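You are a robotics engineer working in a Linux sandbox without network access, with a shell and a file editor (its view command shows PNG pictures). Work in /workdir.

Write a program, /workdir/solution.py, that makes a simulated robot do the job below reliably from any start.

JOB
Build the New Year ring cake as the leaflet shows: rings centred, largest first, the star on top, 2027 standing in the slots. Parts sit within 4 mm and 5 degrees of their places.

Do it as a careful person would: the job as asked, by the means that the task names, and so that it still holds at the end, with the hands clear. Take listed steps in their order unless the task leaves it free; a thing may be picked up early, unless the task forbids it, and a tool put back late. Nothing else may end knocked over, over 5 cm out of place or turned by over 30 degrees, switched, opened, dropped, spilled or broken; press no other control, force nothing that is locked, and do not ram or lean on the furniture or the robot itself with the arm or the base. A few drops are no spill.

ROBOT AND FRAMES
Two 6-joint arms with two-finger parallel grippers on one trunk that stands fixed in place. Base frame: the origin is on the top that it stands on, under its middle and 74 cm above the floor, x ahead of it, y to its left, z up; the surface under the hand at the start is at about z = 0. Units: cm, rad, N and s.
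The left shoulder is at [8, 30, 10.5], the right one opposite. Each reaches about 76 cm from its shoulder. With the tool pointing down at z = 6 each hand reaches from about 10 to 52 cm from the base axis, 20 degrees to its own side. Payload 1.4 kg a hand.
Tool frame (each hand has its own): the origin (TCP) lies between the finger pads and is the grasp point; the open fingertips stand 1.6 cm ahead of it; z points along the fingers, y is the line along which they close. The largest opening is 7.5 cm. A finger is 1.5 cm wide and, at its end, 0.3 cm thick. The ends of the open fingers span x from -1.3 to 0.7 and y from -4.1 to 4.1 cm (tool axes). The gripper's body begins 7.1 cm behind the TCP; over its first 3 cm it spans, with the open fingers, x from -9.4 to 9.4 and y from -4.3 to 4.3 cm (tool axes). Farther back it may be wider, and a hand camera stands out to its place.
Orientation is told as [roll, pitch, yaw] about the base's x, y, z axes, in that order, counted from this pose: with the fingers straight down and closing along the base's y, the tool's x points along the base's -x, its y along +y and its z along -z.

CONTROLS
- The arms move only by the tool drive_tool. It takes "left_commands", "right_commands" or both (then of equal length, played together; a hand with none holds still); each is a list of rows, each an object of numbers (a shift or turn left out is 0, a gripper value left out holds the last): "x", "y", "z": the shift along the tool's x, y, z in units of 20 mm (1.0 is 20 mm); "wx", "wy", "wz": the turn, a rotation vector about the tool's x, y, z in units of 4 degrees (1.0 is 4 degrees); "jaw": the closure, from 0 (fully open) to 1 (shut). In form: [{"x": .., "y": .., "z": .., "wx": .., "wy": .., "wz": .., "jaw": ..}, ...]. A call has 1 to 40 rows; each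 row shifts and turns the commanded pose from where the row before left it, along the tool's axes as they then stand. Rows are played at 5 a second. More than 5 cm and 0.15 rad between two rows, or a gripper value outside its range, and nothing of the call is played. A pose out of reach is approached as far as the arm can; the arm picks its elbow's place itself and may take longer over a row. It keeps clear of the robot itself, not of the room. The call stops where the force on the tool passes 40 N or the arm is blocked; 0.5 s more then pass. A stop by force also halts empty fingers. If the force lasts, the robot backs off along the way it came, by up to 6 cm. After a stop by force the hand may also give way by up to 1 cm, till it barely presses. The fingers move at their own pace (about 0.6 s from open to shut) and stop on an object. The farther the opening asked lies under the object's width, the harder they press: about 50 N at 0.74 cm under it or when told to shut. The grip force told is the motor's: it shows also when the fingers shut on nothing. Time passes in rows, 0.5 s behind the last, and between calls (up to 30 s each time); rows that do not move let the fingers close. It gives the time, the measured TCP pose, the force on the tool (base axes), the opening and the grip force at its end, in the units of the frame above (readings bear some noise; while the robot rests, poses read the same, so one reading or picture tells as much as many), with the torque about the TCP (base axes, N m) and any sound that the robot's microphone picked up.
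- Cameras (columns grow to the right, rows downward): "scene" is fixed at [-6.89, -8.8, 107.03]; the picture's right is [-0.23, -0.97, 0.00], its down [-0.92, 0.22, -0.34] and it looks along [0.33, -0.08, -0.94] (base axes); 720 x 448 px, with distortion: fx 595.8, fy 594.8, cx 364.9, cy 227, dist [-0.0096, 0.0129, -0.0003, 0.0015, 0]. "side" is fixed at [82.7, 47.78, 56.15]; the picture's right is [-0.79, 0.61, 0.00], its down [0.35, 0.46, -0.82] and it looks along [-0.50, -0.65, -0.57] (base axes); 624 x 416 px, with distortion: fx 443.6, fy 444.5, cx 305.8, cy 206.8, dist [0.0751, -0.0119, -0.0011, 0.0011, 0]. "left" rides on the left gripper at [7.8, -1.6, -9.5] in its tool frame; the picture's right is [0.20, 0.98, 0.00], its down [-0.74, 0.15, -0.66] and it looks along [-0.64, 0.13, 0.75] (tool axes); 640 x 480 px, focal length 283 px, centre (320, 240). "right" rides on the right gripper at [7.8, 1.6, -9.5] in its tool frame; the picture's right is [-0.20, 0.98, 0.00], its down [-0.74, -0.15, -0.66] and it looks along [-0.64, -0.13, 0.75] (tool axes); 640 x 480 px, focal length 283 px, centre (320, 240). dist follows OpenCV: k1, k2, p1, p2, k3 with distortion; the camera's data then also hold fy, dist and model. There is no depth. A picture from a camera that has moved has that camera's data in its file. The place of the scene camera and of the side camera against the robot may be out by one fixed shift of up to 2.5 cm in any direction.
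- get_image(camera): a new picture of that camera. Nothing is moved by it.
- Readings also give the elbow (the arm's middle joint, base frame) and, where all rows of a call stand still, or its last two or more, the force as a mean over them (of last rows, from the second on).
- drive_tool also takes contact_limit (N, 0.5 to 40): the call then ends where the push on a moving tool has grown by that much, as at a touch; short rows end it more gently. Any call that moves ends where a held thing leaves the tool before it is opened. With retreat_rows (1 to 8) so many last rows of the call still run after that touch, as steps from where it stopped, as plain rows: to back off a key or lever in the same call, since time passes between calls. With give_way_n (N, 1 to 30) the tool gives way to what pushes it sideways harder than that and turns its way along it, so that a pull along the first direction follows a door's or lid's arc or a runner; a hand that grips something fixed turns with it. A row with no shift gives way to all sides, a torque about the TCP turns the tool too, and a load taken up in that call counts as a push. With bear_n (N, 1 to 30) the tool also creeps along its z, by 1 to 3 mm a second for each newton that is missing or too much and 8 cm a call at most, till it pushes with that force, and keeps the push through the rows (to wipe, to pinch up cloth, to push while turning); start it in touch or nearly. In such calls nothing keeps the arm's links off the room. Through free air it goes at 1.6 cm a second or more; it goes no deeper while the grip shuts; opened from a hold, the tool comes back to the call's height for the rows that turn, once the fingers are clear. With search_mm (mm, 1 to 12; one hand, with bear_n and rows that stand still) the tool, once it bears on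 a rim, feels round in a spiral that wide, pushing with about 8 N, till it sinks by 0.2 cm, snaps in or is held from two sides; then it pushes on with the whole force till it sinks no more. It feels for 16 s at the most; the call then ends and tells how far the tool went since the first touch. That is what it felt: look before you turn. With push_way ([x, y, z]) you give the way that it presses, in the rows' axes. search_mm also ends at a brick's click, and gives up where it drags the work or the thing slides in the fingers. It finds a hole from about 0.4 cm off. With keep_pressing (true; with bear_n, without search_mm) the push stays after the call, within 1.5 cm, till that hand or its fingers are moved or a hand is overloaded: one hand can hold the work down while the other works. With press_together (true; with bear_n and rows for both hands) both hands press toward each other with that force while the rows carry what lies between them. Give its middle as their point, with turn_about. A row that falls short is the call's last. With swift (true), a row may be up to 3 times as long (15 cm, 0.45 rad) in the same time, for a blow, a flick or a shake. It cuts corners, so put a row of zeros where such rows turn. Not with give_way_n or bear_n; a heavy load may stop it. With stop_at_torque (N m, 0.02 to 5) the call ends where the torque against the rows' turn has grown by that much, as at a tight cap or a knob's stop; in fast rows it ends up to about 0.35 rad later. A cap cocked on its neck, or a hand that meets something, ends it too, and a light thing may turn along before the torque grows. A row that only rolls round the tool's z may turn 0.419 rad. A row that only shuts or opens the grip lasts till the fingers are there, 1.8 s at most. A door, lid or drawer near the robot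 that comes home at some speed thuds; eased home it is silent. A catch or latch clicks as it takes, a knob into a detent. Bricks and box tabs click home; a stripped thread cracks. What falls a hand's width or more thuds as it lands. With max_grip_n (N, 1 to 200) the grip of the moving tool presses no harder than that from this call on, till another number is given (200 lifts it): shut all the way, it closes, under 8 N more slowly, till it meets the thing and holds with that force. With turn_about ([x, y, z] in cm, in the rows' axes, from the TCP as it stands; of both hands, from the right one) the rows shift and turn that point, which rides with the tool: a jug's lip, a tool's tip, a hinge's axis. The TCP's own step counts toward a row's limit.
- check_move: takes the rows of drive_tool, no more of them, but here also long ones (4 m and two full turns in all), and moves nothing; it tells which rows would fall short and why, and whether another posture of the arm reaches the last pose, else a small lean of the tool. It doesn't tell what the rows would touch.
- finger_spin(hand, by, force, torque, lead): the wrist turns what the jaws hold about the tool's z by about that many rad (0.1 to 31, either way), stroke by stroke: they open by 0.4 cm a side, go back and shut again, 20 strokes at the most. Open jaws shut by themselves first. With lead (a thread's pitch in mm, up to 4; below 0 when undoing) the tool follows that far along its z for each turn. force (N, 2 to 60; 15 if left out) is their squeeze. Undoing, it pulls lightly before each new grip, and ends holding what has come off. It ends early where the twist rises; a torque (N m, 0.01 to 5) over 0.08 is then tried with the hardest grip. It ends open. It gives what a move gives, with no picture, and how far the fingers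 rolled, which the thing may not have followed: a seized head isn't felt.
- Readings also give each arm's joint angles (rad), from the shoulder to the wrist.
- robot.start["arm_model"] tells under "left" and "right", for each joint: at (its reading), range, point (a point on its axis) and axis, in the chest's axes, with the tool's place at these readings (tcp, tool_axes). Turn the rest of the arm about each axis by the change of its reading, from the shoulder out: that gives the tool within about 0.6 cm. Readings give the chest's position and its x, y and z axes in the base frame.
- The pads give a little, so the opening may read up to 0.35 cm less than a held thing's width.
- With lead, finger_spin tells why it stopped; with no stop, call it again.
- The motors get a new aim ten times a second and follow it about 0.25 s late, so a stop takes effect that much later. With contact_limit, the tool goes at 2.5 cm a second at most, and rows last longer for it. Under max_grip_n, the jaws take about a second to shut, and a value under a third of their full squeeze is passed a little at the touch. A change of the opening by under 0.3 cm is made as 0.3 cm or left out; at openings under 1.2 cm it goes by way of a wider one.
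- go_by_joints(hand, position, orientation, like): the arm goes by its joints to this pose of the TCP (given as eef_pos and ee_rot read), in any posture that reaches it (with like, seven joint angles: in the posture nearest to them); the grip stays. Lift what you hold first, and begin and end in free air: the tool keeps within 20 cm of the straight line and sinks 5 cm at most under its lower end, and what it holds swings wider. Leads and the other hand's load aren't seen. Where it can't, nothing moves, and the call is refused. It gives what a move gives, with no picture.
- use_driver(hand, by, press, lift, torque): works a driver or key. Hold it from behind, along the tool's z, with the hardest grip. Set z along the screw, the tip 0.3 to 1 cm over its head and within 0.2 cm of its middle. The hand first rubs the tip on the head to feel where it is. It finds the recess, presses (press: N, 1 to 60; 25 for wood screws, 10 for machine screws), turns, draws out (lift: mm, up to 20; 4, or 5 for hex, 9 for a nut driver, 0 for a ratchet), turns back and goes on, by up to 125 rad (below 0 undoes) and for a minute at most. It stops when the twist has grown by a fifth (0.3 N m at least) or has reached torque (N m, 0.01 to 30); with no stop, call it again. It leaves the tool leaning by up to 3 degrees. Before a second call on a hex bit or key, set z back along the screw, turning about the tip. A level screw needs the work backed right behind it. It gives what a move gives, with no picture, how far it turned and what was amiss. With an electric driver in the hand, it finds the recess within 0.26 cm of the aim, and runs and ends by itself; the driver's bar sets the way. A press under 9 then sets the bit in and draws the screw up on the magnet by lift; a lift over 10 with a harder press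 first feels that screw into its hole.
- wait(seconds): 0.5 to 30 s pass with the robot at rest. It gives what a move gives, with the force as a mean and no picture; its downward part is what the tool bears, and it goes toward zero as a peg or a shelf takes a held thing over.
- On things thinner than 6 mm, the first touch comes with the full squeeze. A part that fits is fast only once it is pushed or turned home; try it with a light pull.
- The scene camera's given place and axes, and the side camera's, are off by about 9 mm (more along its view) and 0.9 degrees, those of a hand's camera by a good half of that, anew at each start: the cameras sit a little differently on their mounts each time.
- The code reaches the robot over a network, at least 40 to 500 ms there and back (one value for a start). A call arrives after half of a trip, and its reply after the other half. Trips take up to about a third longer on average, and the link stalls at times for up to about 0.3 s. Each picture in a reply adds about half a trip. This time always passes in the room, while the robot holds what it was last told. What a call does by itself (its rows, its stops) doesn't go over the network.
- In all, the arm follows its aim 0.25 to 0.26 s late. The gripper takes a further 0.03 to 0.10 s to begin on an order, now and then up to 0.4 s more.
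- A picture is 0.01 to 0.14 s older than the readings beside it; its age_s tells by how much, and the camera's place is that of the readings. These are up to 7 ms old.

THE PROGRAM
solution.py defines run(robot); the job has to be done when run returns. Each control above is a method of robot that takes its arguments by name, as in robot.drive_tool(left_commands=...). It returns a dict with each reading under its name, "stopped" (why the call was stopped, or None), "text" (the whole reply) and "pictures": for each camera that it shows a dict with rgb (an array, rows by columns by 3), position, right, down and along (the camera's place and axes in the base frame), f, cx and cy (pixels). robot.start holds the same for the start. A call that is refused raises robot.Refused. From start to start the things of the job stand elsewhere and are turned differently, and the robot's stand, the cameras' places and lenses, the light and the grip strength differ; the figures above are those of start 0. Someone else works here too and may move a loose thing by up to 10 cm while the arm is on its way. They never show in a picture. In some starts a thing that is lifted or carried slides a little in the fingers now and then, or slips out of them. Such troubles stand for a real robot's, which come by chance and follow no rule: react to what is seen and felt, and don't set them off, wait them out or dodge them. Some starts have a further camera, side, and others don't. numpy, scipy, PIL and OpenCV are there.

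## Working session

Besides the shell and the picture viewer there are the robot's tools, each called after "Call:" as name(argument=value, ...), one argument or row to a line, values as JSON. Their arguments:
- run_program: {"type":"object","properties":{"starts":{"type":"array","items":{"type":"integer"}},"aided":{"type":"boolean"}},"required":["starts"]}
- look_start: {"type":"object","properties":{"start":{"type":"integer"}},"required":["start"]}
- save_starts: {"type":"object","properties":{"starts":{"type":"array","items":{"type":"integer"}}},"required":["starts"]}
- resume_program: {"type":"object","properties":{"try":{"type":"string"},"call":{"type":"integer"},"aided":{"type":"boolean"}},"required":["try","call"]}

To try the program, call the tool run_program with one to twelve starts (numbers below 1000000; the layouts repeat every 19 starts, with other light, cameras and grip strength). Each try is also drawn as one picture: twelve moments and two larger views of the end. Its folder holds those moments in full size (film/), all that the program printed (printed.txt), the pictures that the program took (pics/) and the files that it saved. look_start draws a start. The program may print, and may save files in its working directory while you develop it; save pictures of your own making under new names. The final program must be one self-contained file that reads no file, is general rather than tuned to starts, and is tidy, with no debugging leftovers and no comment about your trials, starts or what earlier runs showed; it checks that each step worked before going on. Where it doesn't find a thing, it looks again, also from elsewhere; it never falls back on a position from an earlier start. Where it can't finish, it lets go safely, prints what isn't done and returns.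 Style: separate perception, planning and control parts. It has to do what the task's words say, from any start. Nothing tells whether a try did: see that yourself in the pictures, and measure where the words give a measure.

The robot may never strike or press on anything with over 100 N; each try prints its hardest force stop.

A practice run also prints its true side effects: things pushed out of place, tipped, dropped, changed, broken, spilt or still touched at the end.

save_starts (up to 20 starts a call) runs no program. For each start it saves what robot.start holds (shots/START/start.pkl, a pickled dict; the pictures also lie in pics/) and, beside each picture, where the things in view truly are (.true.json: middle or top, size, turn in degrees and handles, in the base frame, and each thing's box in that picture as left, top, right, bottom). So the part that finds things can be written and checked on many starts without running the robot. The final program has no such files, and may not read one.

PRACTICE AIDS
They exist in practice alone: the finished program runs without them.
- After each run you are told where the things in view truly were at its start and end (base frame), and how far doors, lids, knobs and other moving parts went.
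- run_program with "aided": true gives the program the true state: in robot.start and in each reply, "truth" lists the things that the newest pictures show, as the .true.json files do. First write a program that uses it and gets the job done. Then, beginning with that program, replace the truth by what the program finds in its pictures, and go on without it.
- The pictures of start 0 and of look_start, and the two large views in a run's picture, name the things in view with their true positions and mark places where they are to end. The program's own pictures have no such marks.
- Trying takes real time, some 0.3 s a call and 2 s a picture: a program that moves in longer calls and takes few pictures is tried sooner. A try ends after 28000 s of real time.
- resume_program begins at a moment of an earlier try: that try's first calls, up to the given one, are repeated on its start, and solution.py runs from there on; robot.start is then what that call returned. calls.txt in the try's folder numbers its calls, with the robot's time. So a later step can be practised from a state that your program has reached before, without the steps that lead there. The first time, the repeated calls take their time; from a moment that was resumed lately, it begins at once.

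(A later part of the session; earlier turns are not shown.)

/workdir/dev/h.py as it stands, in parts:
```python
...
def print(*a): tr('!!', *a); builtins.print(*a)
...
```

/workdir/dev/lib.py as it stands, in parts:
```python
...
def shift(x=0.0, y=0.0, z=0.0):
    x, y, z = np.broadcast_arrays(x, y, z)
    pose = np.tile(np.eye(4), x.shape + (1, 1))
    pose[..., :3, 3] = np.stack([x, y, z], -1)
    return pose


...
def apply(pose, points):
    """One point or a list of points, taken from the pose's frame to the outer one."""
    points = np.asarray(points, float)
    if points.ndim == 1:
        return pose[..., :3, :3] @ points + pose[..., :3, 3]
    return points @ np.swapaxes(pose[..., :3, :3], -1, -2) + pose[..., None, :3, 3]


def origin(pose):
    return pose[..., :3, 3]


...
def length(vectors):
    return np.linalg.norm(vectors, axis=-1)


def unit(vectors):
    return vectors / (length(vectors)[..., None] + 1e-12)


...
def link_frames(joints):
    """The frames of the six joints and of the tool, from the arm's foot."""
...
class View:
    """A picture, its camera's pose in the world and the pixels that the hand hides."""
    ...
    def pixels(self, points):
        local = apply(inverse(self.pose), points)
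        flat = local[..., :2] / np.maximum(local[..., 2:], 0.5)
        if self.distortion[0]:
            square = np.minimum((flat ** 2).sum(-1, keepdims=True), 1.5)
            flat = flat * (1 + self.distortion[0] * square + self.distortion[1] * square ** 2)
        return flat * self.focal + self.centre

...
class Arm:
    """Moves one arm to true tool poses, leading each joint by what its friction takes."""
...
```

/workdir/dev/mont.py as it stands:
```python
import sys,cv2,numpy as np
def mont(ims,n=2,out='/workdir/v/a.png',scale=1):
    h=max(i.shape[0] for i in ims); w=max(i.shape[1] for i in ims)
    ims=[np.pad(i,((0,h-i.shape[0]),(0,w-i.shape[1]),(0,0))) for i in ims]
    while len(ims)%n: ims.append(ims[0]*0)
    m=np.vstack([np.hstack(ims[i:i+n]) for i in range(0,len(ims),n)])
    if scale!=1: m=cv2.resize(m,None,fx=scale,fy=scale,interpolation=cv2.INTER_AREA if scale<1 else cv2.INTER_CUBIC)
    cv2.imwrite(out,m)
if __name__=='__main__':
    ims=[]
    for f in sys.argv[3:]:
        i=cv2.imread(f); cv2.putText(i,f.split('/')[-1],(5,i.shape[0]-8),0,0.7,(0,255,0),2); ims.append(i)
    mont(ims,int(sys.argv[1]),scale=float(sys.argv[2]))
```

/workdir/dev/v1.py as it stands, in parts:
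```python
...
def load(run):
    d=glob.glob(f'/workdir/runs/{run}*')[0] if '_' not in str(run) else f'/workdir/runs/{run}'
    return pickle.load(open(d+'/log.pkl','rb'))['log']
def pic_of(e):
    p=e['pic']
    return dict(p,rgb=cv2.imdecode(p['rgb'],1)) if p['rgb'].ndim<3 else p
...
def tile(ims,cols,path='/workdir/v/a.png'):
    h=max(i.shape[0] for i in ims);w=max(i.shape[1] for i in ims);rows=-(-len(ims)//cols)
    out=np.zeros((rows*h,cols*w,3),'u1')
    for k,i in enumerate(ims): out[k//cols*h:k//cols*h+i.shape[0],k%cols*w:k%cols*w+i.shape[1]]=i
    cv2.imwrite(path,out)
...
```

```bash
cd /workdir; cat dev/h.py dev/h_truth.py dev/build.sh dev/sum.sh dev/v1.py dev/ed.py; ls dev; ls
```

```text
# ---- dev harness: logging
import pickle, builtins, traceback, time as _time
np.set_printoptions(precision=2, suppress=True, linewidth=190)
_f = open('trace.txt', 'w')
LOG = []; LAST = {}; TRUTH = {}; CUR = {}
def tr(*a): builtins.print('%4.0f' % LAST.get('time', 0), *a, file=_f, flush=True)
def print(*a): tr('!!', *a); builtins.print(*a)
def _key(t):
    return t['name'] + ('%.1f' % max(t['size']) if 'ring' in t['name'] else '')
def _merge(tt):
    twos = [t for t in tt if 'two' in t['name']]
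    new = {_key(t): t for t in tt if 'two' not in t['name']}
    if 'two0' not in TRUTH:
        new.update({'two%d' % i: t for i, t in enumerate(twos)})
    else:
        ks = [k for k in ('two0', 'two1') if k in TRUTH]
        best = min(itertools.permutations(('two0', 'two1'), len(twos)), key=lambda p: sum(length(np.subtract(TRUTH[k]['centre'], t['centre'])) if k in TRUTH else 5 for k, t in zip(p, twos)))
        new.update(dict(zip(best, twos)))
    for k, t in new.items():
        if k in TRUTH and k != CUR.get('key') and (length(np.subtract(TRUTH[k]['centre'], t['centre'])) > .25 or abs(TRUTH[k]['tilt'] - t['tilt']) > 4):
            tr('   ** MOVED', k, TRUTH[k]['centre'], TRUTH[k]['yaw'], '->', t['centre'], t['yaw'], 'tilt', t['tilt'])
        TRUTH[k] = t
def key_of(p):
    if isinstance(p, Ring): return 'almond ring%.1f' % (2 * p.radius)
    if isinstance(p, Star): return 'chocolate star topper'
    if p.digit != '2': return 'chocolate figure ' + {'0': 'zero', '7': 'seven'}[p.digit]
    if not hasattr(p, 'key'):
        p.key = min(('two0', 'two1'), key=lambda k: length(TRUTH[k]['centre'] - origin(p.pose)))
    return p.key
def true_board():
    B = TRUTH['slate cake board']; return upright(*B['centre'][:2], 0, np.radians(B['yaw'] + 90))
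def true_of(p):
    return TRUTH.get(key_of(p)) if TRUTH else None
def err(p, pose):
    t = true_of(p)
    if not t: return ''
    c = apply(CUR['table'].board @ inverse(true_board()), t['centre'])
    mid = {Ring: .7, Star: 3.45, Figure: 2.9}[type(p)]
    return 'err %s T%d/%d' % (apply(pose, mid * UP) - c, np.degrees(tilt_of(pose)), t['tilt'])
def off(p):
    t = true_of(p)
    if not t: return ''
    g = p.goal(true_board()); return 'OFF %s z%.1f T%d Y%d' % ((t['centre'] - origin(g))[:2], t['foot_top_z'][0] - g[2, 3], t['tilt'], t['yaw'] - TRUTH['slate cake board']['yaw'])
_note = Arm.note
def note(self, reply):
    _note(self, reply); LAST.update(reply)
    if reply.get('truth'): _merge(reply['truth'])
Arm.note = note
_picture = Arm.picture
def picture(self):
    reply = self.robot.get_image(camera=self.side); pic = reply['pictures'][self.side]
    if reply.get('truth'): _merge(reply['truth'])
    p = CUR.get('part'); table = CUR['table']
    LOG.append(dict(tag=CUR.get('tag'), side=self.side, pic=dict(pic, rgb=cv2.imencode('.png', pic['rgb'], [cv2.IMWRITE_PNG_COMPRESSION, 1])[1]), q=self.readings, cam=self.calibration.camera(self.readings), tool=self.tool, opening=self.opening, truth=dict(TRUTH), time=LAST['time'],
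                    part=table.parts.index(p) if p else None, poses=[q.pose for q in table.parts], board=table.board))
    return pic
Arm.picture = picture
def wrap_method(cls, name, after=None, before=None):
    f = getattr(cls, name)
    def g(self, *a, **k):
        old = CUR.get('tag'); CUR['tag'] = name
        if before: before(self, *a, **k)
        try: r = f(self, *a, **k)
        finally: CUR['tag'] = old
        if after: after(self, r, *a, **k)
        return r
    setattr(cls, name, g)
_measure_resting = measure_resting
def measure_resting(view, part, guess, doubt, tilt=0.02):
    f = _measure_resting(view, part, guess, doubt, tilt)
    tr('    #%d rest %.1f  %.2f/%d' % (len(LOG) - 1, doubt, f.share, f.count), 'step', origin(f.pose) - origin(guess), err(part, f.pose), off(part) if CUR.get('done') else '')
    return f
measure_resting_dev = measure_resting
_update = Held.update
def update(self, view, tool, may_jump=True):
    before = self.values.copy(); s = _update(self, view, tool, may_jump); a = CUR['arm']
    LOG[-1].update(held=before, after=self.values.copy(), planned=self.planned, pinch=self.pinch)
    tr('    #%d held %.2f' % (len(LOG) - 1, s), '%.2f/%.0f' % (a.opening, LAST[a.side + '_grip_force']), self.values[:7], err(self.part, tool @ self.shape(self.values)), off(self.part) if length(origin(tool)[:2] - origin(CUR['h'].goal)[:2]) < 10 else '')
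    return s
Held.update = update
def _start(self):
    CUR.update(part=self.part, key=key_of(self.part) if TRUTH else None, arm=self.arm, h=self, done=False); g = self.plan.grasp
    tr(self.part.name, self.arm.side, 'cost %.1f width %.1f pitch %.1f' % (self.plan.cost, self.grip.width, np.arctan2(g[2, 0], -g[2, 2])), origin(self.part.pose), '->', origin(self.goal))
wrap_method(Handling, 'run', before=_start)
wrap_method(Handling, 'let_go', before=lambda self: CUR.update(done=True))
wrap_method(Handling, 'track')
wrap_method(Arm, 'lower', after=lambda self, r, tool, *a: tr('    lowered to %.2f' % (self.tool[2, 3] - tool[2, 3]), np.array(LAST[self.side + '_ft_force'])))
for _c in (SolidHandling, RingHandling): wrap_method(_c, 'find_seat', after=lambda self, r, v, s: tr('        seat', r if r is None else origin(r) - origin(s), CUR.pop('b', '')))
wrap_method(Handling, 'sight', after=lambda self, r, d: tr('        judged', origin(self.part.pose) - origin(self.part.goal(self.table.board)), CUR.pop('b', '')) if CUR['done'] else 0)
_measure_board = measure_board
def measure_board(*a):
    f = _measure_board(*a); CUR['b'] = 'board %.2f/%d' % (f.share, f.count); return f
wrap_method(Arm, 'calibrate', after=lambda self, r, t: tr('calibrated', self.side, len(self.calibration.sightings), self.calibration.values[:2], np.degrees(self.calibration.values[2:8])))
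def run(robot):
    b = Builder(robot); CUR['table'] = b.table; t0 = _time.process_time()
    try: b.build()
    except Exception: tr(traceback.format_exc()); builtins.print(traceback.format_exc()[-300:])
    finally:
        CUR['key'] = None
        if TRUTH:
            b.arms[0].note(robot.wait(seconds=.5))
            for p in b.table.parts: tr('END', p.name, off(p))
        tr('cpu %.0f' % (_time.process_time() - t0))
        pickle.dump(dict(log=LOG, cal={a.side: (a.calibration.seen_mount, a.calibration.values) for a in b.arms}), open('log.pkl', 'wb'))
# ---- dev harness: survey from the truth
def _from_truth(p):
    t = true_of(p); p.pose = upright(*t['centre'][:2], t['foot_top_z'][0], np.radians(t['yaw'] + 90)); p.lost = False
def survey(self):
    self.arms[0].note(self.robot.wait(seconds=.5))
    reply = self.robot.get_image(camera='scene'); _merge(reply.get('truth', []))
    LOG.append(dict(tag='scene', pic=reply['pictures']['scene'], truth=dict(TRUTH)))
    T = self.table; T.board = true_board(); T.figures[0].key, T.figures[2].key = 'two0', 'two1'
    for p in T.parts: _from_truth(p)
    T.map_ground(); T.map_trays()
def find(self, part):
    self.park()
    reply = self.robot.get_image(camera='scene'); _merge(reply.get('truth', []))
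    LOG.append(dict(tag='scene', pic=reply['pictures']['scene'], truth=dict(TRUTH)))
    tr('find', true_of(part))
    if true_of(part)['tilt'] > 10: raise RuntimeError('tilted')
    self.table.board = true_board()
    for p in self.table.parts: _from_truth(p)
Builder.survey, Builder.find = survey, find
#!/bin/bash
# build.sh [extra.py]
cd /workdir; cat src/[0-9]*.py > dev/lib.py; cat dev/lib.py $@ > solution.py; python3 -m py_compile solution.py
#!/bin/bash
# sum.sh run-prefix : condensed traces
for d in /workdir/runs/$1*; do echo "== $(basename $d)"; grep -E '!!|MOVED|find|Error|calibrated' $d/trace.txt | cut -c1-170
python3 - $d <<'PY'
import sys,re,numpy as np
L=open(sys.argv[1]+'/trace.txt').read().split('\n')
o=[]
for l in L:
    m=re.search(r'END .*OFF \[(.*)\] z(\S+) T(\d+) Y(\S+)',l)
    if m:
        d=np.hypot(*map(float,m[1].split()));y=(int(m[4])+90)%180-90
        o.append('%.0f'%(10*d)+('z'+m[2] if abs(float(m[2]))>.15 else '')+('T'+m[3] if int(m[3])>1 else '')+('Y%d'%y if 'ring' not in l and abs(y)>1 else ''))
print('END mm:',' '.join(o),'| moves',sum(' cost ' in l for l in L),'lowers',sum('lowered' in l for l in L),L[-2])
PY
done
from lib import *
import pickle,sys,glob
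from mont import mont
np.set_printoptions(precision=2,suppress=True,linewidth=170)
def load(run):
    d=glob.glob(f'/workdir/runs/{run}*')[0] if '_' not in str(run) else f'/workdir/runs/{run}'
    return pickle.load(open(d+'/log.pkl','rb'))['log']
def pic_of(e):
    p=e['pic']
    return dict(p,rgb=cv2.imdecode(p['rgb'],1)) if p['rgb'].ndim<3 else p
def view_of(e):
    v=View(pic_of(e),e['cam']);v.hide_hand(e['tool'],e['opening']);return v
def draw(v,model,pose,im=None,k=2,col=None):
    if im is None: im=cv2.resize(v.rgb[:,:,::-1].astype('u1'),None,fx=k,fy=k,interpolation=cv2.INTER_CUBIC)
    o=outline_in(v,model,pose)
    if len(o.points)==0: return im
    px,n=o.seen_in(v,pose);d,f=model.edges(v,pose,o,px,n,2);ok=f&(np.abs(d)<2*model.roughness)
    for p,s in zip(px,ok):
        cv2.circle(im,tuple(((p+.5)*k-.5).round().astype(int).tolist()),1,col or ((0,255,0) if s else (255,0,255)),-1)
    return im
def tile(ims,cols,path='/workdir/v/a.png'):
    h=max(i.shape[0] for i in ims);w=max(i.shape[1] for i in ims);rows=-(-len(ims)//cols)
    out=np.zeros((rows*h,cols*w,3),'u1')
    for k,i in enumerate(ims): out[k//cols*h:k//cols*h+i.shape[0],k%cols*w:k%cols*w+i.shape[1]]=i
    cv2.imwrite(path,out)
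if __name__=='__main__':
    L=load(sys.argv[1]);ims=[]
    for i in map(int,sys.argv[2:]):
        im=np.ascontiguousarray(pic_of(L[i])['rgb'][:,:,::-1]);cv2.putText(im,str(i),(5,20),0,.7,(0,255,255),2);ims.append(im)
    tile(ims,2 if len(ims)<5 else 3)
def edit(path, *pairs):
    path='/workdir/'+path
    s=open(path).read()
    for a,b in pairs:
        assert s.count(a)>=1, (path,a)
        s=s.replace(a,b)
    open(path,'w').write(s)
def cut(path,a,b,new):
    path='/workdir/'+path
    s=open(path).read();i=s.index(a);j=s.index(b,i) if b else len(s)
    open(path,'w').write(s[:i]+new+s[j:])
a1.py
a10.py
a2.py
a3.py
a4.py
a5.py
a6.py
a7.py
a8.py
a9.py
arm0.py
b1.py
b10.py
b11.py
b12.py
b13.py
b14.py
b15.py
b16.py
b17.py
b18.py
b2.py
b3.py
b4.py
b5.py
b6.py
b7.py
b8.py
b9.py
build.sh
c1.py
c2.py
c3.py
c4.py
cal1.pkl
crop.py
ed.py
exp1.py
exp2.py
exp3.py
exp4.py
finger.pkl
g1.py
g2.py
g3.py
h.py
h_truth.py
kin.py
lib.py
mont.py
r1.py
r2.py
r3.py
r4.py
r5.py
r6.py
s1.py
s16.pkl
s2.py
s3.py
s4.py
s5.py
show.py
sum.sh
t1.py
t10.py
t11.py
t12.py
t13.py
t14.py
t2.py
t3.py
t4.py
t5.py
t6.py
t7.py
t8.py
t9.py
t_common.py
trace.txt
v1.py
vis0.py
__pycache__
dev
pics
runs
shots
solution.py
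src
start0
v
```

```bash
cd /workdir; cat dev/g1.py | head -70; ls runs; ls shots/0 shots/0/pics; cat shots/0/pics/*scene*.true.json | head -c 2500
```

```text
# ---- experiment: grip recipes
def st(a): return '%.2f/%.0f' % (a.opening, LAST[a.side + '_grip_force'])
def build(self):
    table = self.table
    for arm in self.arms: arm.wake()
    self.survey()
    recipes = [(7.5, 2), (6.5, None), (5, None), (4, None), (7.5, 4), (6, 2)]
    for k, part in enumerate(table.rings[:8]):
        plan = plan_transfer(self.arms[:1], part, part.pose[None] @ part.symmetries, table.room(part))
        if not np.isfinite(plan.cost): continue
        if plan.arm.start_up_cost:
            plan.arm.calibrate(table); plan = plan_transfer(self.arms[:1], part, part.pose[None] @ part.symmetries, table.room(part))
        h = RingHandling(table, part, plan); _start(h); a = h.arm
        try:
            h.approach()
            for j in range(4):
                lim, fr = recipes[(k * 4 + j) % len(recipes)]
                t0 = LAST['time']; o = []
                try:
                    a.set_opening(0, lim); o.append('%.1fs ' % (LAST['time'] - t0) + st(a))
                    if fr: a.play([{}], max_grip_n=fr); o.append('fr ' + st(a))
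                    for s in (1, 1, 3, 10):
                        a.note(self.robot.wait(seconds=s)); o.append(st(a))
                    h.held = Held(part, h.grip, plan.grasp, inverse(h.start @ plan.stance) @ a.tool)
                    v = a.look(); _update(h.held, v, a.tool); s = _update(h.held, v, a.tool); o.append('squash %.2f z %.2f fit %.2f' % (h.held.squash, h.held.values[2], s))
                except Trouble as e: o.append(str(e)[-90:])
                a.set_opening(3.0)
                f = _measure_resting(a.look(), part, h.start, .4)
                tr('R', lim, fr, *o, '| after %.2f' % f.share)
            a.line(lifted(a.tool, 3))
        except Trouble as e: tr('!!', e)
    self.park()
Builder.build = build
002_start2
003_start0
004_start11
004_start2
004_start3
005_start16
006_start4
007_start16
007_start5
008_start16
009_start0
009_start17
009_start5
009_start8
010_start5
010_start8
011_start5
011_start8
012_start5
013_start5
014_start5
015_start8
016_start8
017_start8
018_start5
018_start8
019_start17
019_start8
020_start14
021_start14
022_start14
023_start16
023_start5
024_start0
025_start1
025_start3
025_start6
026_start1
026_start2
026_start7
026_start9
027_start1
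027_start3
027_start9
028_start2
shots/0:
pics
start.pkl

shots/0/pics:
000_left.json
000_left.png
000_left.true.json
000_right.json
000_right.png
000_right.true.json
000_scene.json
000_scene.png
000_scene.true.json
000_side.json
000_side.png
000_side.true.json
{"time_s": 0.0, "things": [{"name": "slate cake board", "centre": [41.0, -20.8, 1.0], "size": [22.0, 25.0, 1.9], "yaw": -89.0, "tilt": 0, "foot_top_z": [0.0, 1.9], "box": [294, 111, 431, 247]}, {"name": "almond ring", "centre": [29.1, 12.8, 1.1], "size": [16.0, 16.0, 1.4], "yaw": -90.0, "tilt": 0, "foot_top_z": [0.4, 1.8], "box": [156, 227, 244, 310]}, {"name": "almond ring", "centre": [40.2, -57.2, 1.1], "size": [14.8, 14.8, 1.4], "yaw": -83.0, "tilt": 0, "foot_top_z": [0.4, 1.8], "box": [500, 109, 574, 176]}, {"name": "almond ring", "centre": [45.4, 1.4, 1.1], "size": [13.6, 13.6, 1.4], "yaw": -90.0, "tilt": 0, "foot_top_z": [0.4, 1.8], "box": [212, 147, 281, 211]}, {"name": "almond ring", "centre": [25.3, -46.3, 1.1], "size": [12.4, 12.4, 1.4], "yaw": -83.0, "tilt": 0, "foot_top_z": [0.4, 1.8], "box": [483, 190, 542, 252]}, {"name": "almond ring", "centre": [21.6, -61.6, 1.1], "size": [11.2, 11.2, 1.4], "yaw": -83.0, "tilt": 0, "foot_top_z": [0.4, 1.8], "box": [560, 193, 620, 249]}, {"name": "almond ring", "centre": [48.4, 16.2, 1.1], "size": [10.0, 10.0, 1.4], "yaw": -90.0, "tilt": 0, "foot_top_z": [0.4, 1.8], "box": [144, 157, 196, 204]}, {"name": "almond ring", "centre": [29.1, 12.8, 1.1], "size": [8.8, 8.8, 1.4], "yaw": -90.0, "tilt": 0, "foot_top_z": [0.4, 1.8], "box": [176, 245, 224, 292]}, {"name": "almond ring", "centre": [40.2, -57.2, 1.1], "size": [7.6, 7.6, 1.4], "yaw": -83.0, "tilt": 0, "foot_top_z": [0.4, 1.8], "box": [518, 125, 556, 160]}, {"name": "almond ring", "centre": [45.4, 1.4, 1.1], "size":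 [6.4, 6.4, 1.4], "yaw": -90.0, "tilt": 0, "foot_top_z": [0.4, 1.8], "box": [230, 162, 263, 193]}, {"name": "almond ring", "centre": [25.3, -46.3, 1.1], "size": [5.2, 5.2, 1.4], "yaw": -83.0, "tilt": 0, "foot_top_z": [0.4, 1.8], "box": [495, 206, 523, 234]}, {"name": "chocolate star topper", "centre": [25.4, -2.2, 3.9], "size": [4.4, 3.4, 6.9], "yaw": -90.0, "tilt": 0, "foot_top_z": [0.4, 7.3], "box": [267, 257, 292, 277]}, {"name": "chocolate figure two", "centre": [20.3, -17.9, 3.7], "size": [3.5, 0.8, 5.8], "yaw": -87.0, "tilt": 0, "foot_top_z": [0.8, 6.6], "box": [362, 265, 381, 281]}, {"name": "chocolate figure zero", "centre": [21.0, -29.9, 3.7], "size": [3.4, 0.8, 5.9], "yaw": -87.0, "tilt": 0, "foot_top_z": [0.8, 6.7], "box": [423, 247, 442, 264]}, {"name": "chocolate figure two", "centre": [20.7, -23.9, 3.7], "size": [3.5, 0.8, 5.8], "yaw": -87.0, "tilt": 0, "foot_top_z": [0.8, 6.6], "box": [393, 256, 413, 272]}, {"name": "chocolate figu
```

```bash
cd /workdir/dev; cat > w1.py <<'E'
from v1 import *
ims=[]
for run in ['024','025','026','027']:
    for d in sorted(glob.glob(f'/workdir/runs/{run}*')):
        try: L=pickle.load(open(d+'/log.pkl','rb'))['log']
        except Exception as e: print(d,e);continue
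        S=[e for e in L if e['tag']=='scene']
        print(d,len(S))
        if S: ims.append(np.ascontiguousarray(pic_of(S[0])['rgb'][:,:,::-1]))
tile(ims[:4],2)
E
python3 w1.py
```

```text
/workdir/runs/024_start0 3
/workdir/runs/025_start1 12
/workdir/runs/025_start3 2
/workdir/runs/025_start6 2
/workdir/runs/026_start1 10
/workdir/runs/026_start2 4
/workdir/runs/026_start7 3
/workdir/runs/026_start9 5
/workdir/runs/027_start1 1
/workdir/runs/027_start3 1
/workdir/runs/027_start9 1
```

View /workdir/v/a.png

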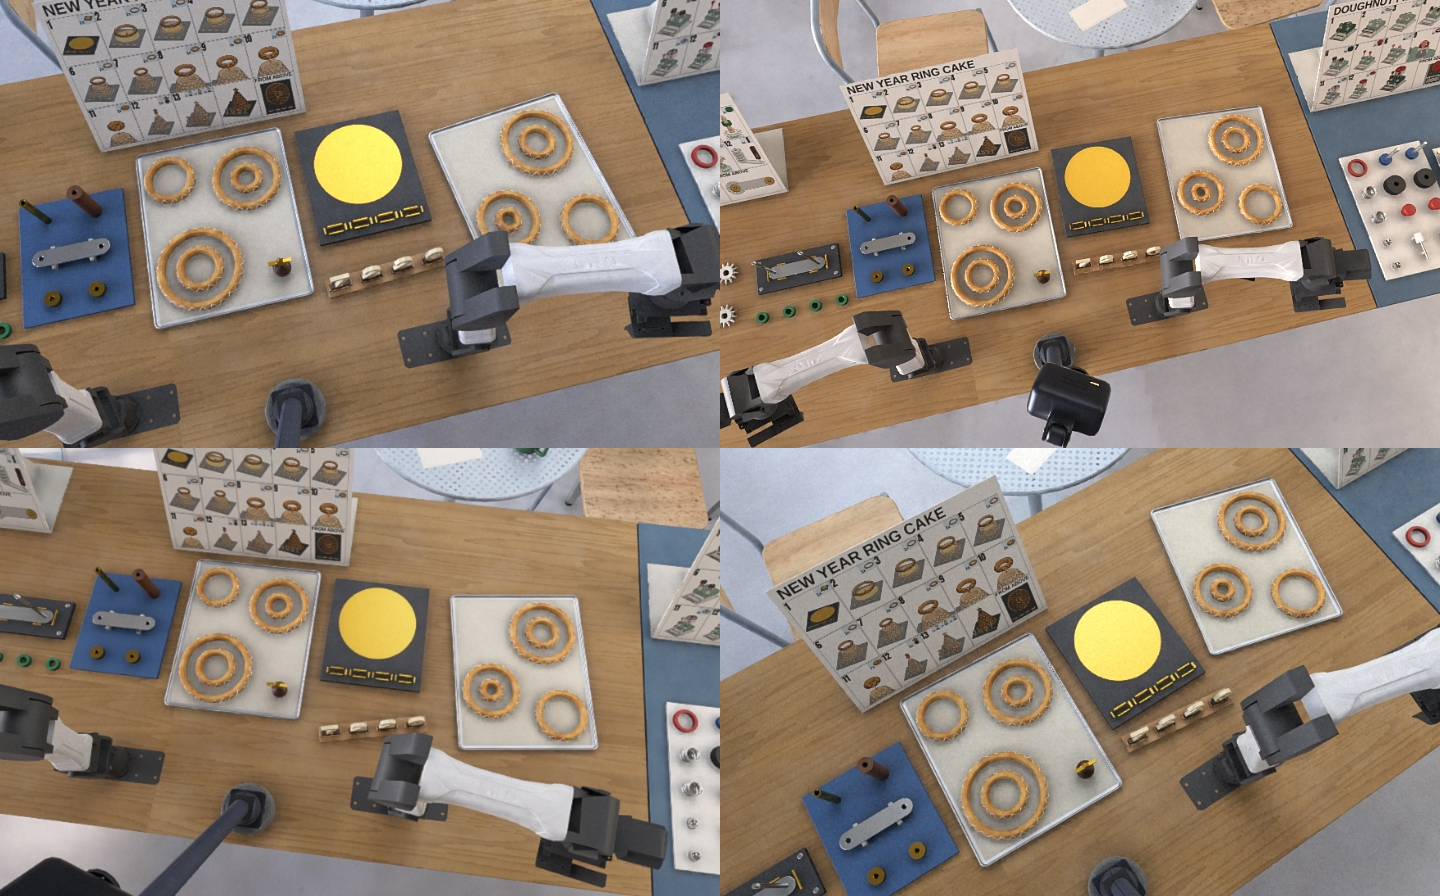

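```bash
cd /workdir/dev; cat > w2.py <<'E'
from v1 import *
import json
S=[]
for s in range(19):
    st=pickle.load(open(f'/workdir/shots/{s}/start.pkl','rb'))
    T=json.load(open(f'/workdir/shots/{s}/pics/000_scene.true.json'))['things']
    p=st['pictures']['scene']
    S.append((np.array(p['position']),T))
    print(s,np.array(p['position']),round(p['f']),p['rgb'].shape,len(T),'side' in st['pictures'] and np.array(st['pictures']['side']['position']))
def occl(q,side):
    foot=shift(6,30 if side=='left' else -30)
    F=[foot@f for f in link_frames(q)]
    pts=[origin(F[1]),origin(F[2]),origin(F[3]),origin(F[4]),apply(F[6],(-4,0,-9)),apply(F[6],(4,0,-9)),origin(F[6])]
    P=np.vstack([np.linspace(a,b,8) for a,b in zip(pts,pts[1:])])
    out=[]
    for eye,T in S:
        m=99
        for t in T:
            if 'board' in t['name']: continue
            c=np.array(t['centre']);r=t['size'][0]/2
            d=unit(c-eye)
            v=P-eye;al=v@d;dist=length(v-al[:,None]*d)
            m=min(m,((dist-5.5)*length(c-eye)/al-r).min())
        out.append(m)
    return np.array(out),origin(F[6]),origin(F[2])
for q in ([1.75,-.2,1.7,1.3],[2.1,-.2,1.7,1.3],[2.3,-.2,1.7,1.3],[2.3,.1,1.5,1.3],[2.5,.2,1.4,1.3],[2.1,.3,1.3,1.3]):
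    for side,sg in(('right',-1),('left',1)):
        o,t,e=occl(np.array([sg*q[0],*q[1:],np.pi/2,0]),side);print(q,side,o.round(0).astype(int),t,e)
E
python3 w2.py
```

```text
0 [ -6.89  -8.8  107.03] 596 (448, 720, 3) 16 [82.7  47.78 56.15]
1 [-13.8   -3.8  145.81] 596 (448, 720, 3) 16 [-33.7   58.59  37.29]
2 [  3.03  23.99 107.53] 504 (448, 720, 3) 16 [-47.92 105.64  46.06]
3 [ -3.75 -23.74 109.8 ] 522 (448, 720, 3) 16 [-12.79 102.13  48.06]
4 [ -7.97 -15.19 141.46] 596 (448, 720, 3) 16 [ -27.28 -171.78   56.68]
5 [ -6.73 -12.57 142.9 ] 596 (448, 720, 3) 16 [-28.49  94.63  47.67]
6 [  5.19   4.83 109.71] 596 (448, 720, 3) 16 [-43.73  83.36  57.65]
7 [ 45.    -6.53 145.13] 535 (448, 720, 3) 16 [-24.28  94.7   53.82]
8 [  0.34 -20.53 107.92] 523 (448, 720, 3) 16 [-49.31 128.88  52.82]
9 [ -8.81 -20.22 103.89] 566 (448, 720, 3) 16 [-12.5  -99.18  42.89]
10 [  6.63 -20.16 112.52] 541 (448, 720, 3) 16 [  64.53 -104.1    44.44]
11 [  2.07  11.23 114.35] 509 (448, 720, 3) 16 [-55.61 100.67  63.64]
12 [ 14.97  15.72 107.03] 568 (448, 720, 3) 16 [ -11.23 -142.81   47.42]
13 [  7.81 -11.08 111.59] 520 (448, 720, 3) 16 [-30.29  55.03  35.5 ]
14 [ -3.55  -2.17 110.02] 596 (448, 720, 3) 16 [  63.25 -100.93   57.21]
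15 [  6.79 -19.23 112.57] 532 (448, 720, 3) 16 [88.95 40.45 48.6 ]
16 [ 11.43 -20.39 110.55] 544 (448, 720, 3) 16 [94.11 41.27 49.43]
17 [  4.36 -18.99 110.97] 532 (448, 720, 3) 16 [-25.34  95.35  54.62]
18 [ -9.42 -18.54 104.81] 573 (448, 720, 3) 16 [ -19.24 -137.07   38.67]
[1.75, -0.2, 1.7, 1.3] right [-4 -1 13  0 -1  2  2 10  0 -5  1  5  8  3 -5 -2 11  5  1] [  1.6  -54.28  19.98] [  6.58 -26.81  36.37]
[1.75, -0.2, 1.7, 1.3] left [18 10 -1 19 17 17 18 19 15 19 19  0 19 18 18 19 18 13 20] [ 1.6  54.28 19.98] [ 6.58 26.81 36.37]
[2.1, -0.2, 1.7, 1.3] right [-2 -2 12 -2 -3  1  1 10 -1 -6  0  4  9  2 -6 -1 10  4  0] [ -6.46 -51.3   19.98] [  7.64 -27.2   36.37]
[2.1, -0.2, 1.7, 1.3] left [18 10 -1 19 17 17 18 19 15 19 19 -1 18 18 18 19 18 13 20] [-6.46 51.3  19.98] [ 7.64 27.2  36.37]
[2.3, -0.2, 1.7, 1.3] right [-2 -2 12 -2 -3  1  1 11 -2 -7 -1  3  9  2 -6 -2  9  3 -1] [-10.44 -48.4   19.98] [  8.16 -27.58  36.37]
[2.3, -0.2, 1.7, 1.3] left [18 10 -2 19 17 17 18 19 15 19 19 -2 17 18 18 19 19 13 20] [-10.44  48.4   19.98] [ 8.16 27.58 36.37]
[2.3, 0.1, 1.5, 1.3] right [ 3  6 15  7  6 10  6 11  7  4  5  8  9  7  2  5 14 11 10] [-14.51 -52.95  17.67] [  2.91 -33.46  36.77]
[2.3, 0.1, 1.5, 1.3] left [19 13  3 19 18 19 19 19 15 19 19  5 20 18 19 19 19 13 20] [-14.51  52.95  17.67] [ 2.91 33.46 36.77]
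[2.5, 0.2, 1.4, 1.3] right [ 7  7 15  9  6 10  6 11  7  6  5  8  9  7  3  5 14 11 12] [-20.75 -49.98  17.27] [  0.2  -34.34  36.37]
[2.5, 0.2, 1.4, 1.3] left [19 13  5 19 18 19 19 19 15 19 19  7 20 18 19 19 19 13 20] [-20.75  49.98  17.27] [ 0.2  34.34 36.37]
[2.1, 0.3, 1.3, 1.3] right [ 4  6 14  8  6  9  5 10  7  6  4  8  9  6  2  4 14 10 12] [-12.15 -61.03  16.62] [  1.05 -38.46  35.72]
[2.1, 0.3, 1.3, 1.3] left [19 13  4 19 18 19 19 19 15 19 19  6 20 18 19 19 18 13 20] [-12.15  61.03  16.62] [ 1.05 38.46 35.72]
```

```bash
cd /workdir/dev; cat > w3.py <<'E'
from v1 import *
import json
def scene(s,cam='scene'):
    st=pickle.load(open(f'/workdir/shots/{s}/start.pkl','rb'))
    T=json.load(open(f'/workdir/shots/{s}/pics/000_scene.true.json'))['things']
    p=st['pictures'][cam];pose=shift(*p['position']);pose[:3,:3]=np.array([p['right'],p['down'],p['along']]).T
    return View(p,pose),T
if __name__=='__main__':
  ims=[]
  for s in range(18):
    v,T=scene(s)
    c=np.mean([t['centre'] for t in T if 'figure' in t['name'] and 'seven' in t['name']],0)
    x,y=v.pixels(c[None])[0].astype(int)
    im=v.rgb[max(y-45,0):y+45,x-85:x+115,::-1].astype('u1')
    ims.append(cv2.resize(im,None,fx=2.5,fy=2.5,interpolation=cv2.INTER_CUBIC))
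  tile(ims,3)
E
python3 w3.py
```

```text
(no output)
```

View /workdir/v/a.png

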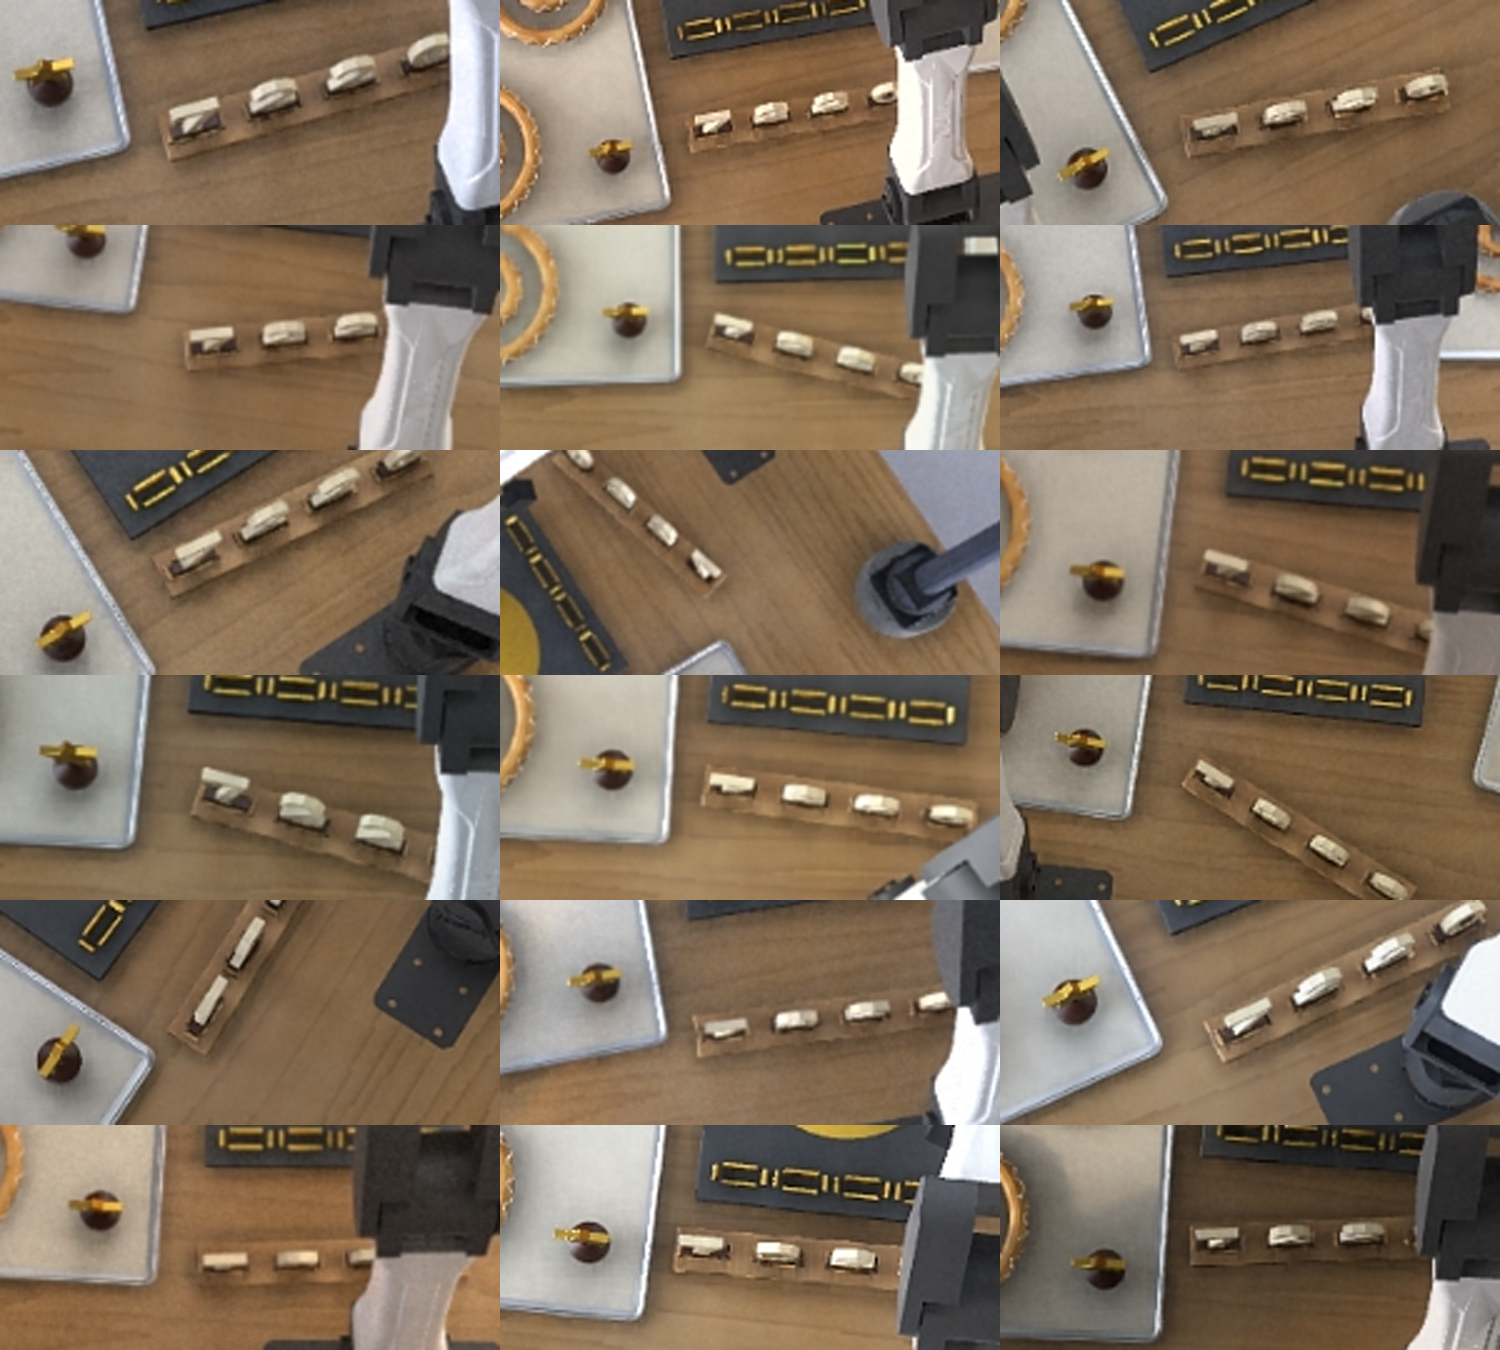

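```bash
cd /workdir; grep -h -B3 -A2 '!!' runs/02[4-7]*/trace.txt | grep -v seat | cut -c1-230 | grep -A1 -B2 -i 'stopped' | head -50; python3 - <<'E'
import pickle,sys
sys.path.insert(0,'dev')
from lib import *
st=pickle.load(open('shots/0/start.pkl','rb'))
class R: start=st
a=Arm(R,'right');print(a.readings,st['right_joint angles'],st['right_eef_pos'],list(st))
E
```

```text
  99     #19 rest 1.5  0.90/221 step [-0.22 -0.39  0.03] err [-0.22 -0.38  0.03] T0/0 
 101     #20 rest 0.4  0.89/199 step [-0.05 -0.01 -0.01] err [-0.27 -0.39  0.02] T1/0 
 112 !! the right arm was stopped: stopped in row 1 (right hand): the held thing left the tool; the commanded pose is now the measured one
 116 find {'name': 'almond ring', 'centre': [46.6, -58.0, 1.1], 'size': [14.8, 14.8, 1.4], 'yaw': -83.0, 'tilt': 0, 'foot_top_z': [0.4, 1.8]}
--
 131     #21 held 0.80 1.00/18 [ 0.11 -0.07  0.01 -0.03 -0.02 -0.04  0.75] err [-0.86 -1.86  0.11] T1/0 
 135    ** MOVED almond ring7.6 [44.6, -61.1, 1.1] -95.0 -> [44.1, -62.2, 1.1] -95.0 tilt 0
 140 !! the right arm was stopped: stopped in row 7 (right hand): the held thing left the tool; the commanded pose is now the measured one
 144 find {'name': 'almond ring', 'centre': [44.7, -60.0, 1.1], 'size': [14.8, 14.8, 1.4], 'yaw': -98.0, 'tilt': 0, 'foot_top_z': [0.4, 1.8]}
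--
 580     #94 held 0.89 1.39/3 [ 0.19 -0.02  0.06 -0.   -0.    0.02  0.87] err [ 0.02 -0.74 -0.52] T0/0 
 583     #95 held 0.85 1.39/3 [ 0.2  -0.03  0.06 -0.01 -0.01  0.01  0.87] err [-0.07 -0.72 -0.46] T0/0 
 592 !! the right arm was stopped: stopped in row 10 (right hand): the held thing left the tool; the commanded pose is now the measured one
 598 find {'name': 'almond ring', 'centre': [48.1, -23.8, 1.1], 'size': [7.6, 7.6, 1.4], 'yaw': -69.0, 'tilt': 0, 'foot_top_z': [0.4, 1.8]}
--
 124     #20 held 0.53 1.26/4 [-0.11  0.    0.04  0.    0.    0.    0.88] err [0.08 0.06 0.12] T0/1 
 132     #21 held 0.88 1.26/2 [ 0.14  0.01 -0.56 -0.11 -0.06 -0.02  0.9 ] err [-0.36 -0.2   0.54] T72/73 
 141 !! the right arm was stopped: stopped in row 6 (right hand): the held thing left the tool; the commanded pose is now the measured one
 145 find {'name': 'almond ring', 'centre': [59.3, -41.3, 1.5], 'size': [14.8, 14.8, 1.4], 'yaw': -78.0, 'tilt': 3, 'foot_top_z': [0.3, 2.7]}
--
 129     #21 rest 0.4  0.89/194 step [-0.06  0.06  0.12] err [-0.43 -0.69 -0.12] T1/0 
 138     #22 held 0.84 1.27/4 [ 0.13  0.03 -0.64  0.02  0.   -0.    0.9 ] err [-0.05 -0.01 -0.39] T1/1 
 146 !! the right arm was stopped: stopped in row 11 (right hand): the held thing left the tool; the commanded pose is now the measured one
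 151 find {'name': 'almond ring', 'centre': [52.1, -56.7, 1.1], 'size': [14.8, 14.8, 1.4], 'yaw': -83.0, 'tilt': 0, 'foot_top_z': [0.4, 1.8]}
--
 667     #120 rest 0.4  0.86/135 step [-0.09  0.11 -0.01] err [-0.47 -0.62 -0.18] T0/0 
 676     #121 held 0.92 1.35/4 [ 0.13 -0.07 -0.06  0.01 -0.01  0.04  0.86] err [-0.59 -0.02 -0.2 ] T0/0 
 684 !! the right arm was stopped: stopped in row 5 (right hand): the held thing left the tool; the commanded pose is now the measured one
 689 find {'name': 'almond ring', 'centre': [52.8, -56.3, 1.1], 'size': [7.6, 7.6, 1.4], 'yaw': -78.0, 'tilt': 0, 'foot_top_z': [0.4, 1.8]}
--
 946     #176 held 0.67 0.78/11 [ 0.09 -0.06  0.19  0.04  0.02  0.01  1.  ] err [0.02 0.25 0.  ] T2/0 
 949     #177 held 0.69 0.78/12 [ 0.1  -0.06  0.18  0.02  0.01  0.01  1.  ] err [-0.03  0.17 -0.05] T1/0 
 957 !! the right arm was stopped: stopped in row 8 (right hand): the held thing left the tool; the commanded pose is now the measured one
 964 find {'name': 'chocolate figure zero', 'centre': [25.4, -32.0, 0.4], 'size': [3.4, 0.8, 5.9], 'yaw': 173.0, 'tilt': 90, 'foot_top_z': [0.0, 0.8]}
[0.0088494  0.45322295 1.28963583 1.41966918 1.55967369 0.00584847] [0.009, 0.454, 0.0, 1.29, 1.421, 1.56, 0.005] [39.82, -29.49, 12.02] ['stopped', 'text', 'time', 'left_eef_pos', 'left_ee_rot', 'left_ft_force', 'left_torque', 'left_gripper_width', 'left_grip_force', 'left_joint angles', 'left_elbow', 'right_eef_pos', 'right_ee_rot', 'right_ft_force', 'right_torque', 'right_gripper_width', 'right_grip_force', 'right_joint angles', 'right_elbow', 'chest position', 'chest axes', 'pictures', 'arm_model']
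```

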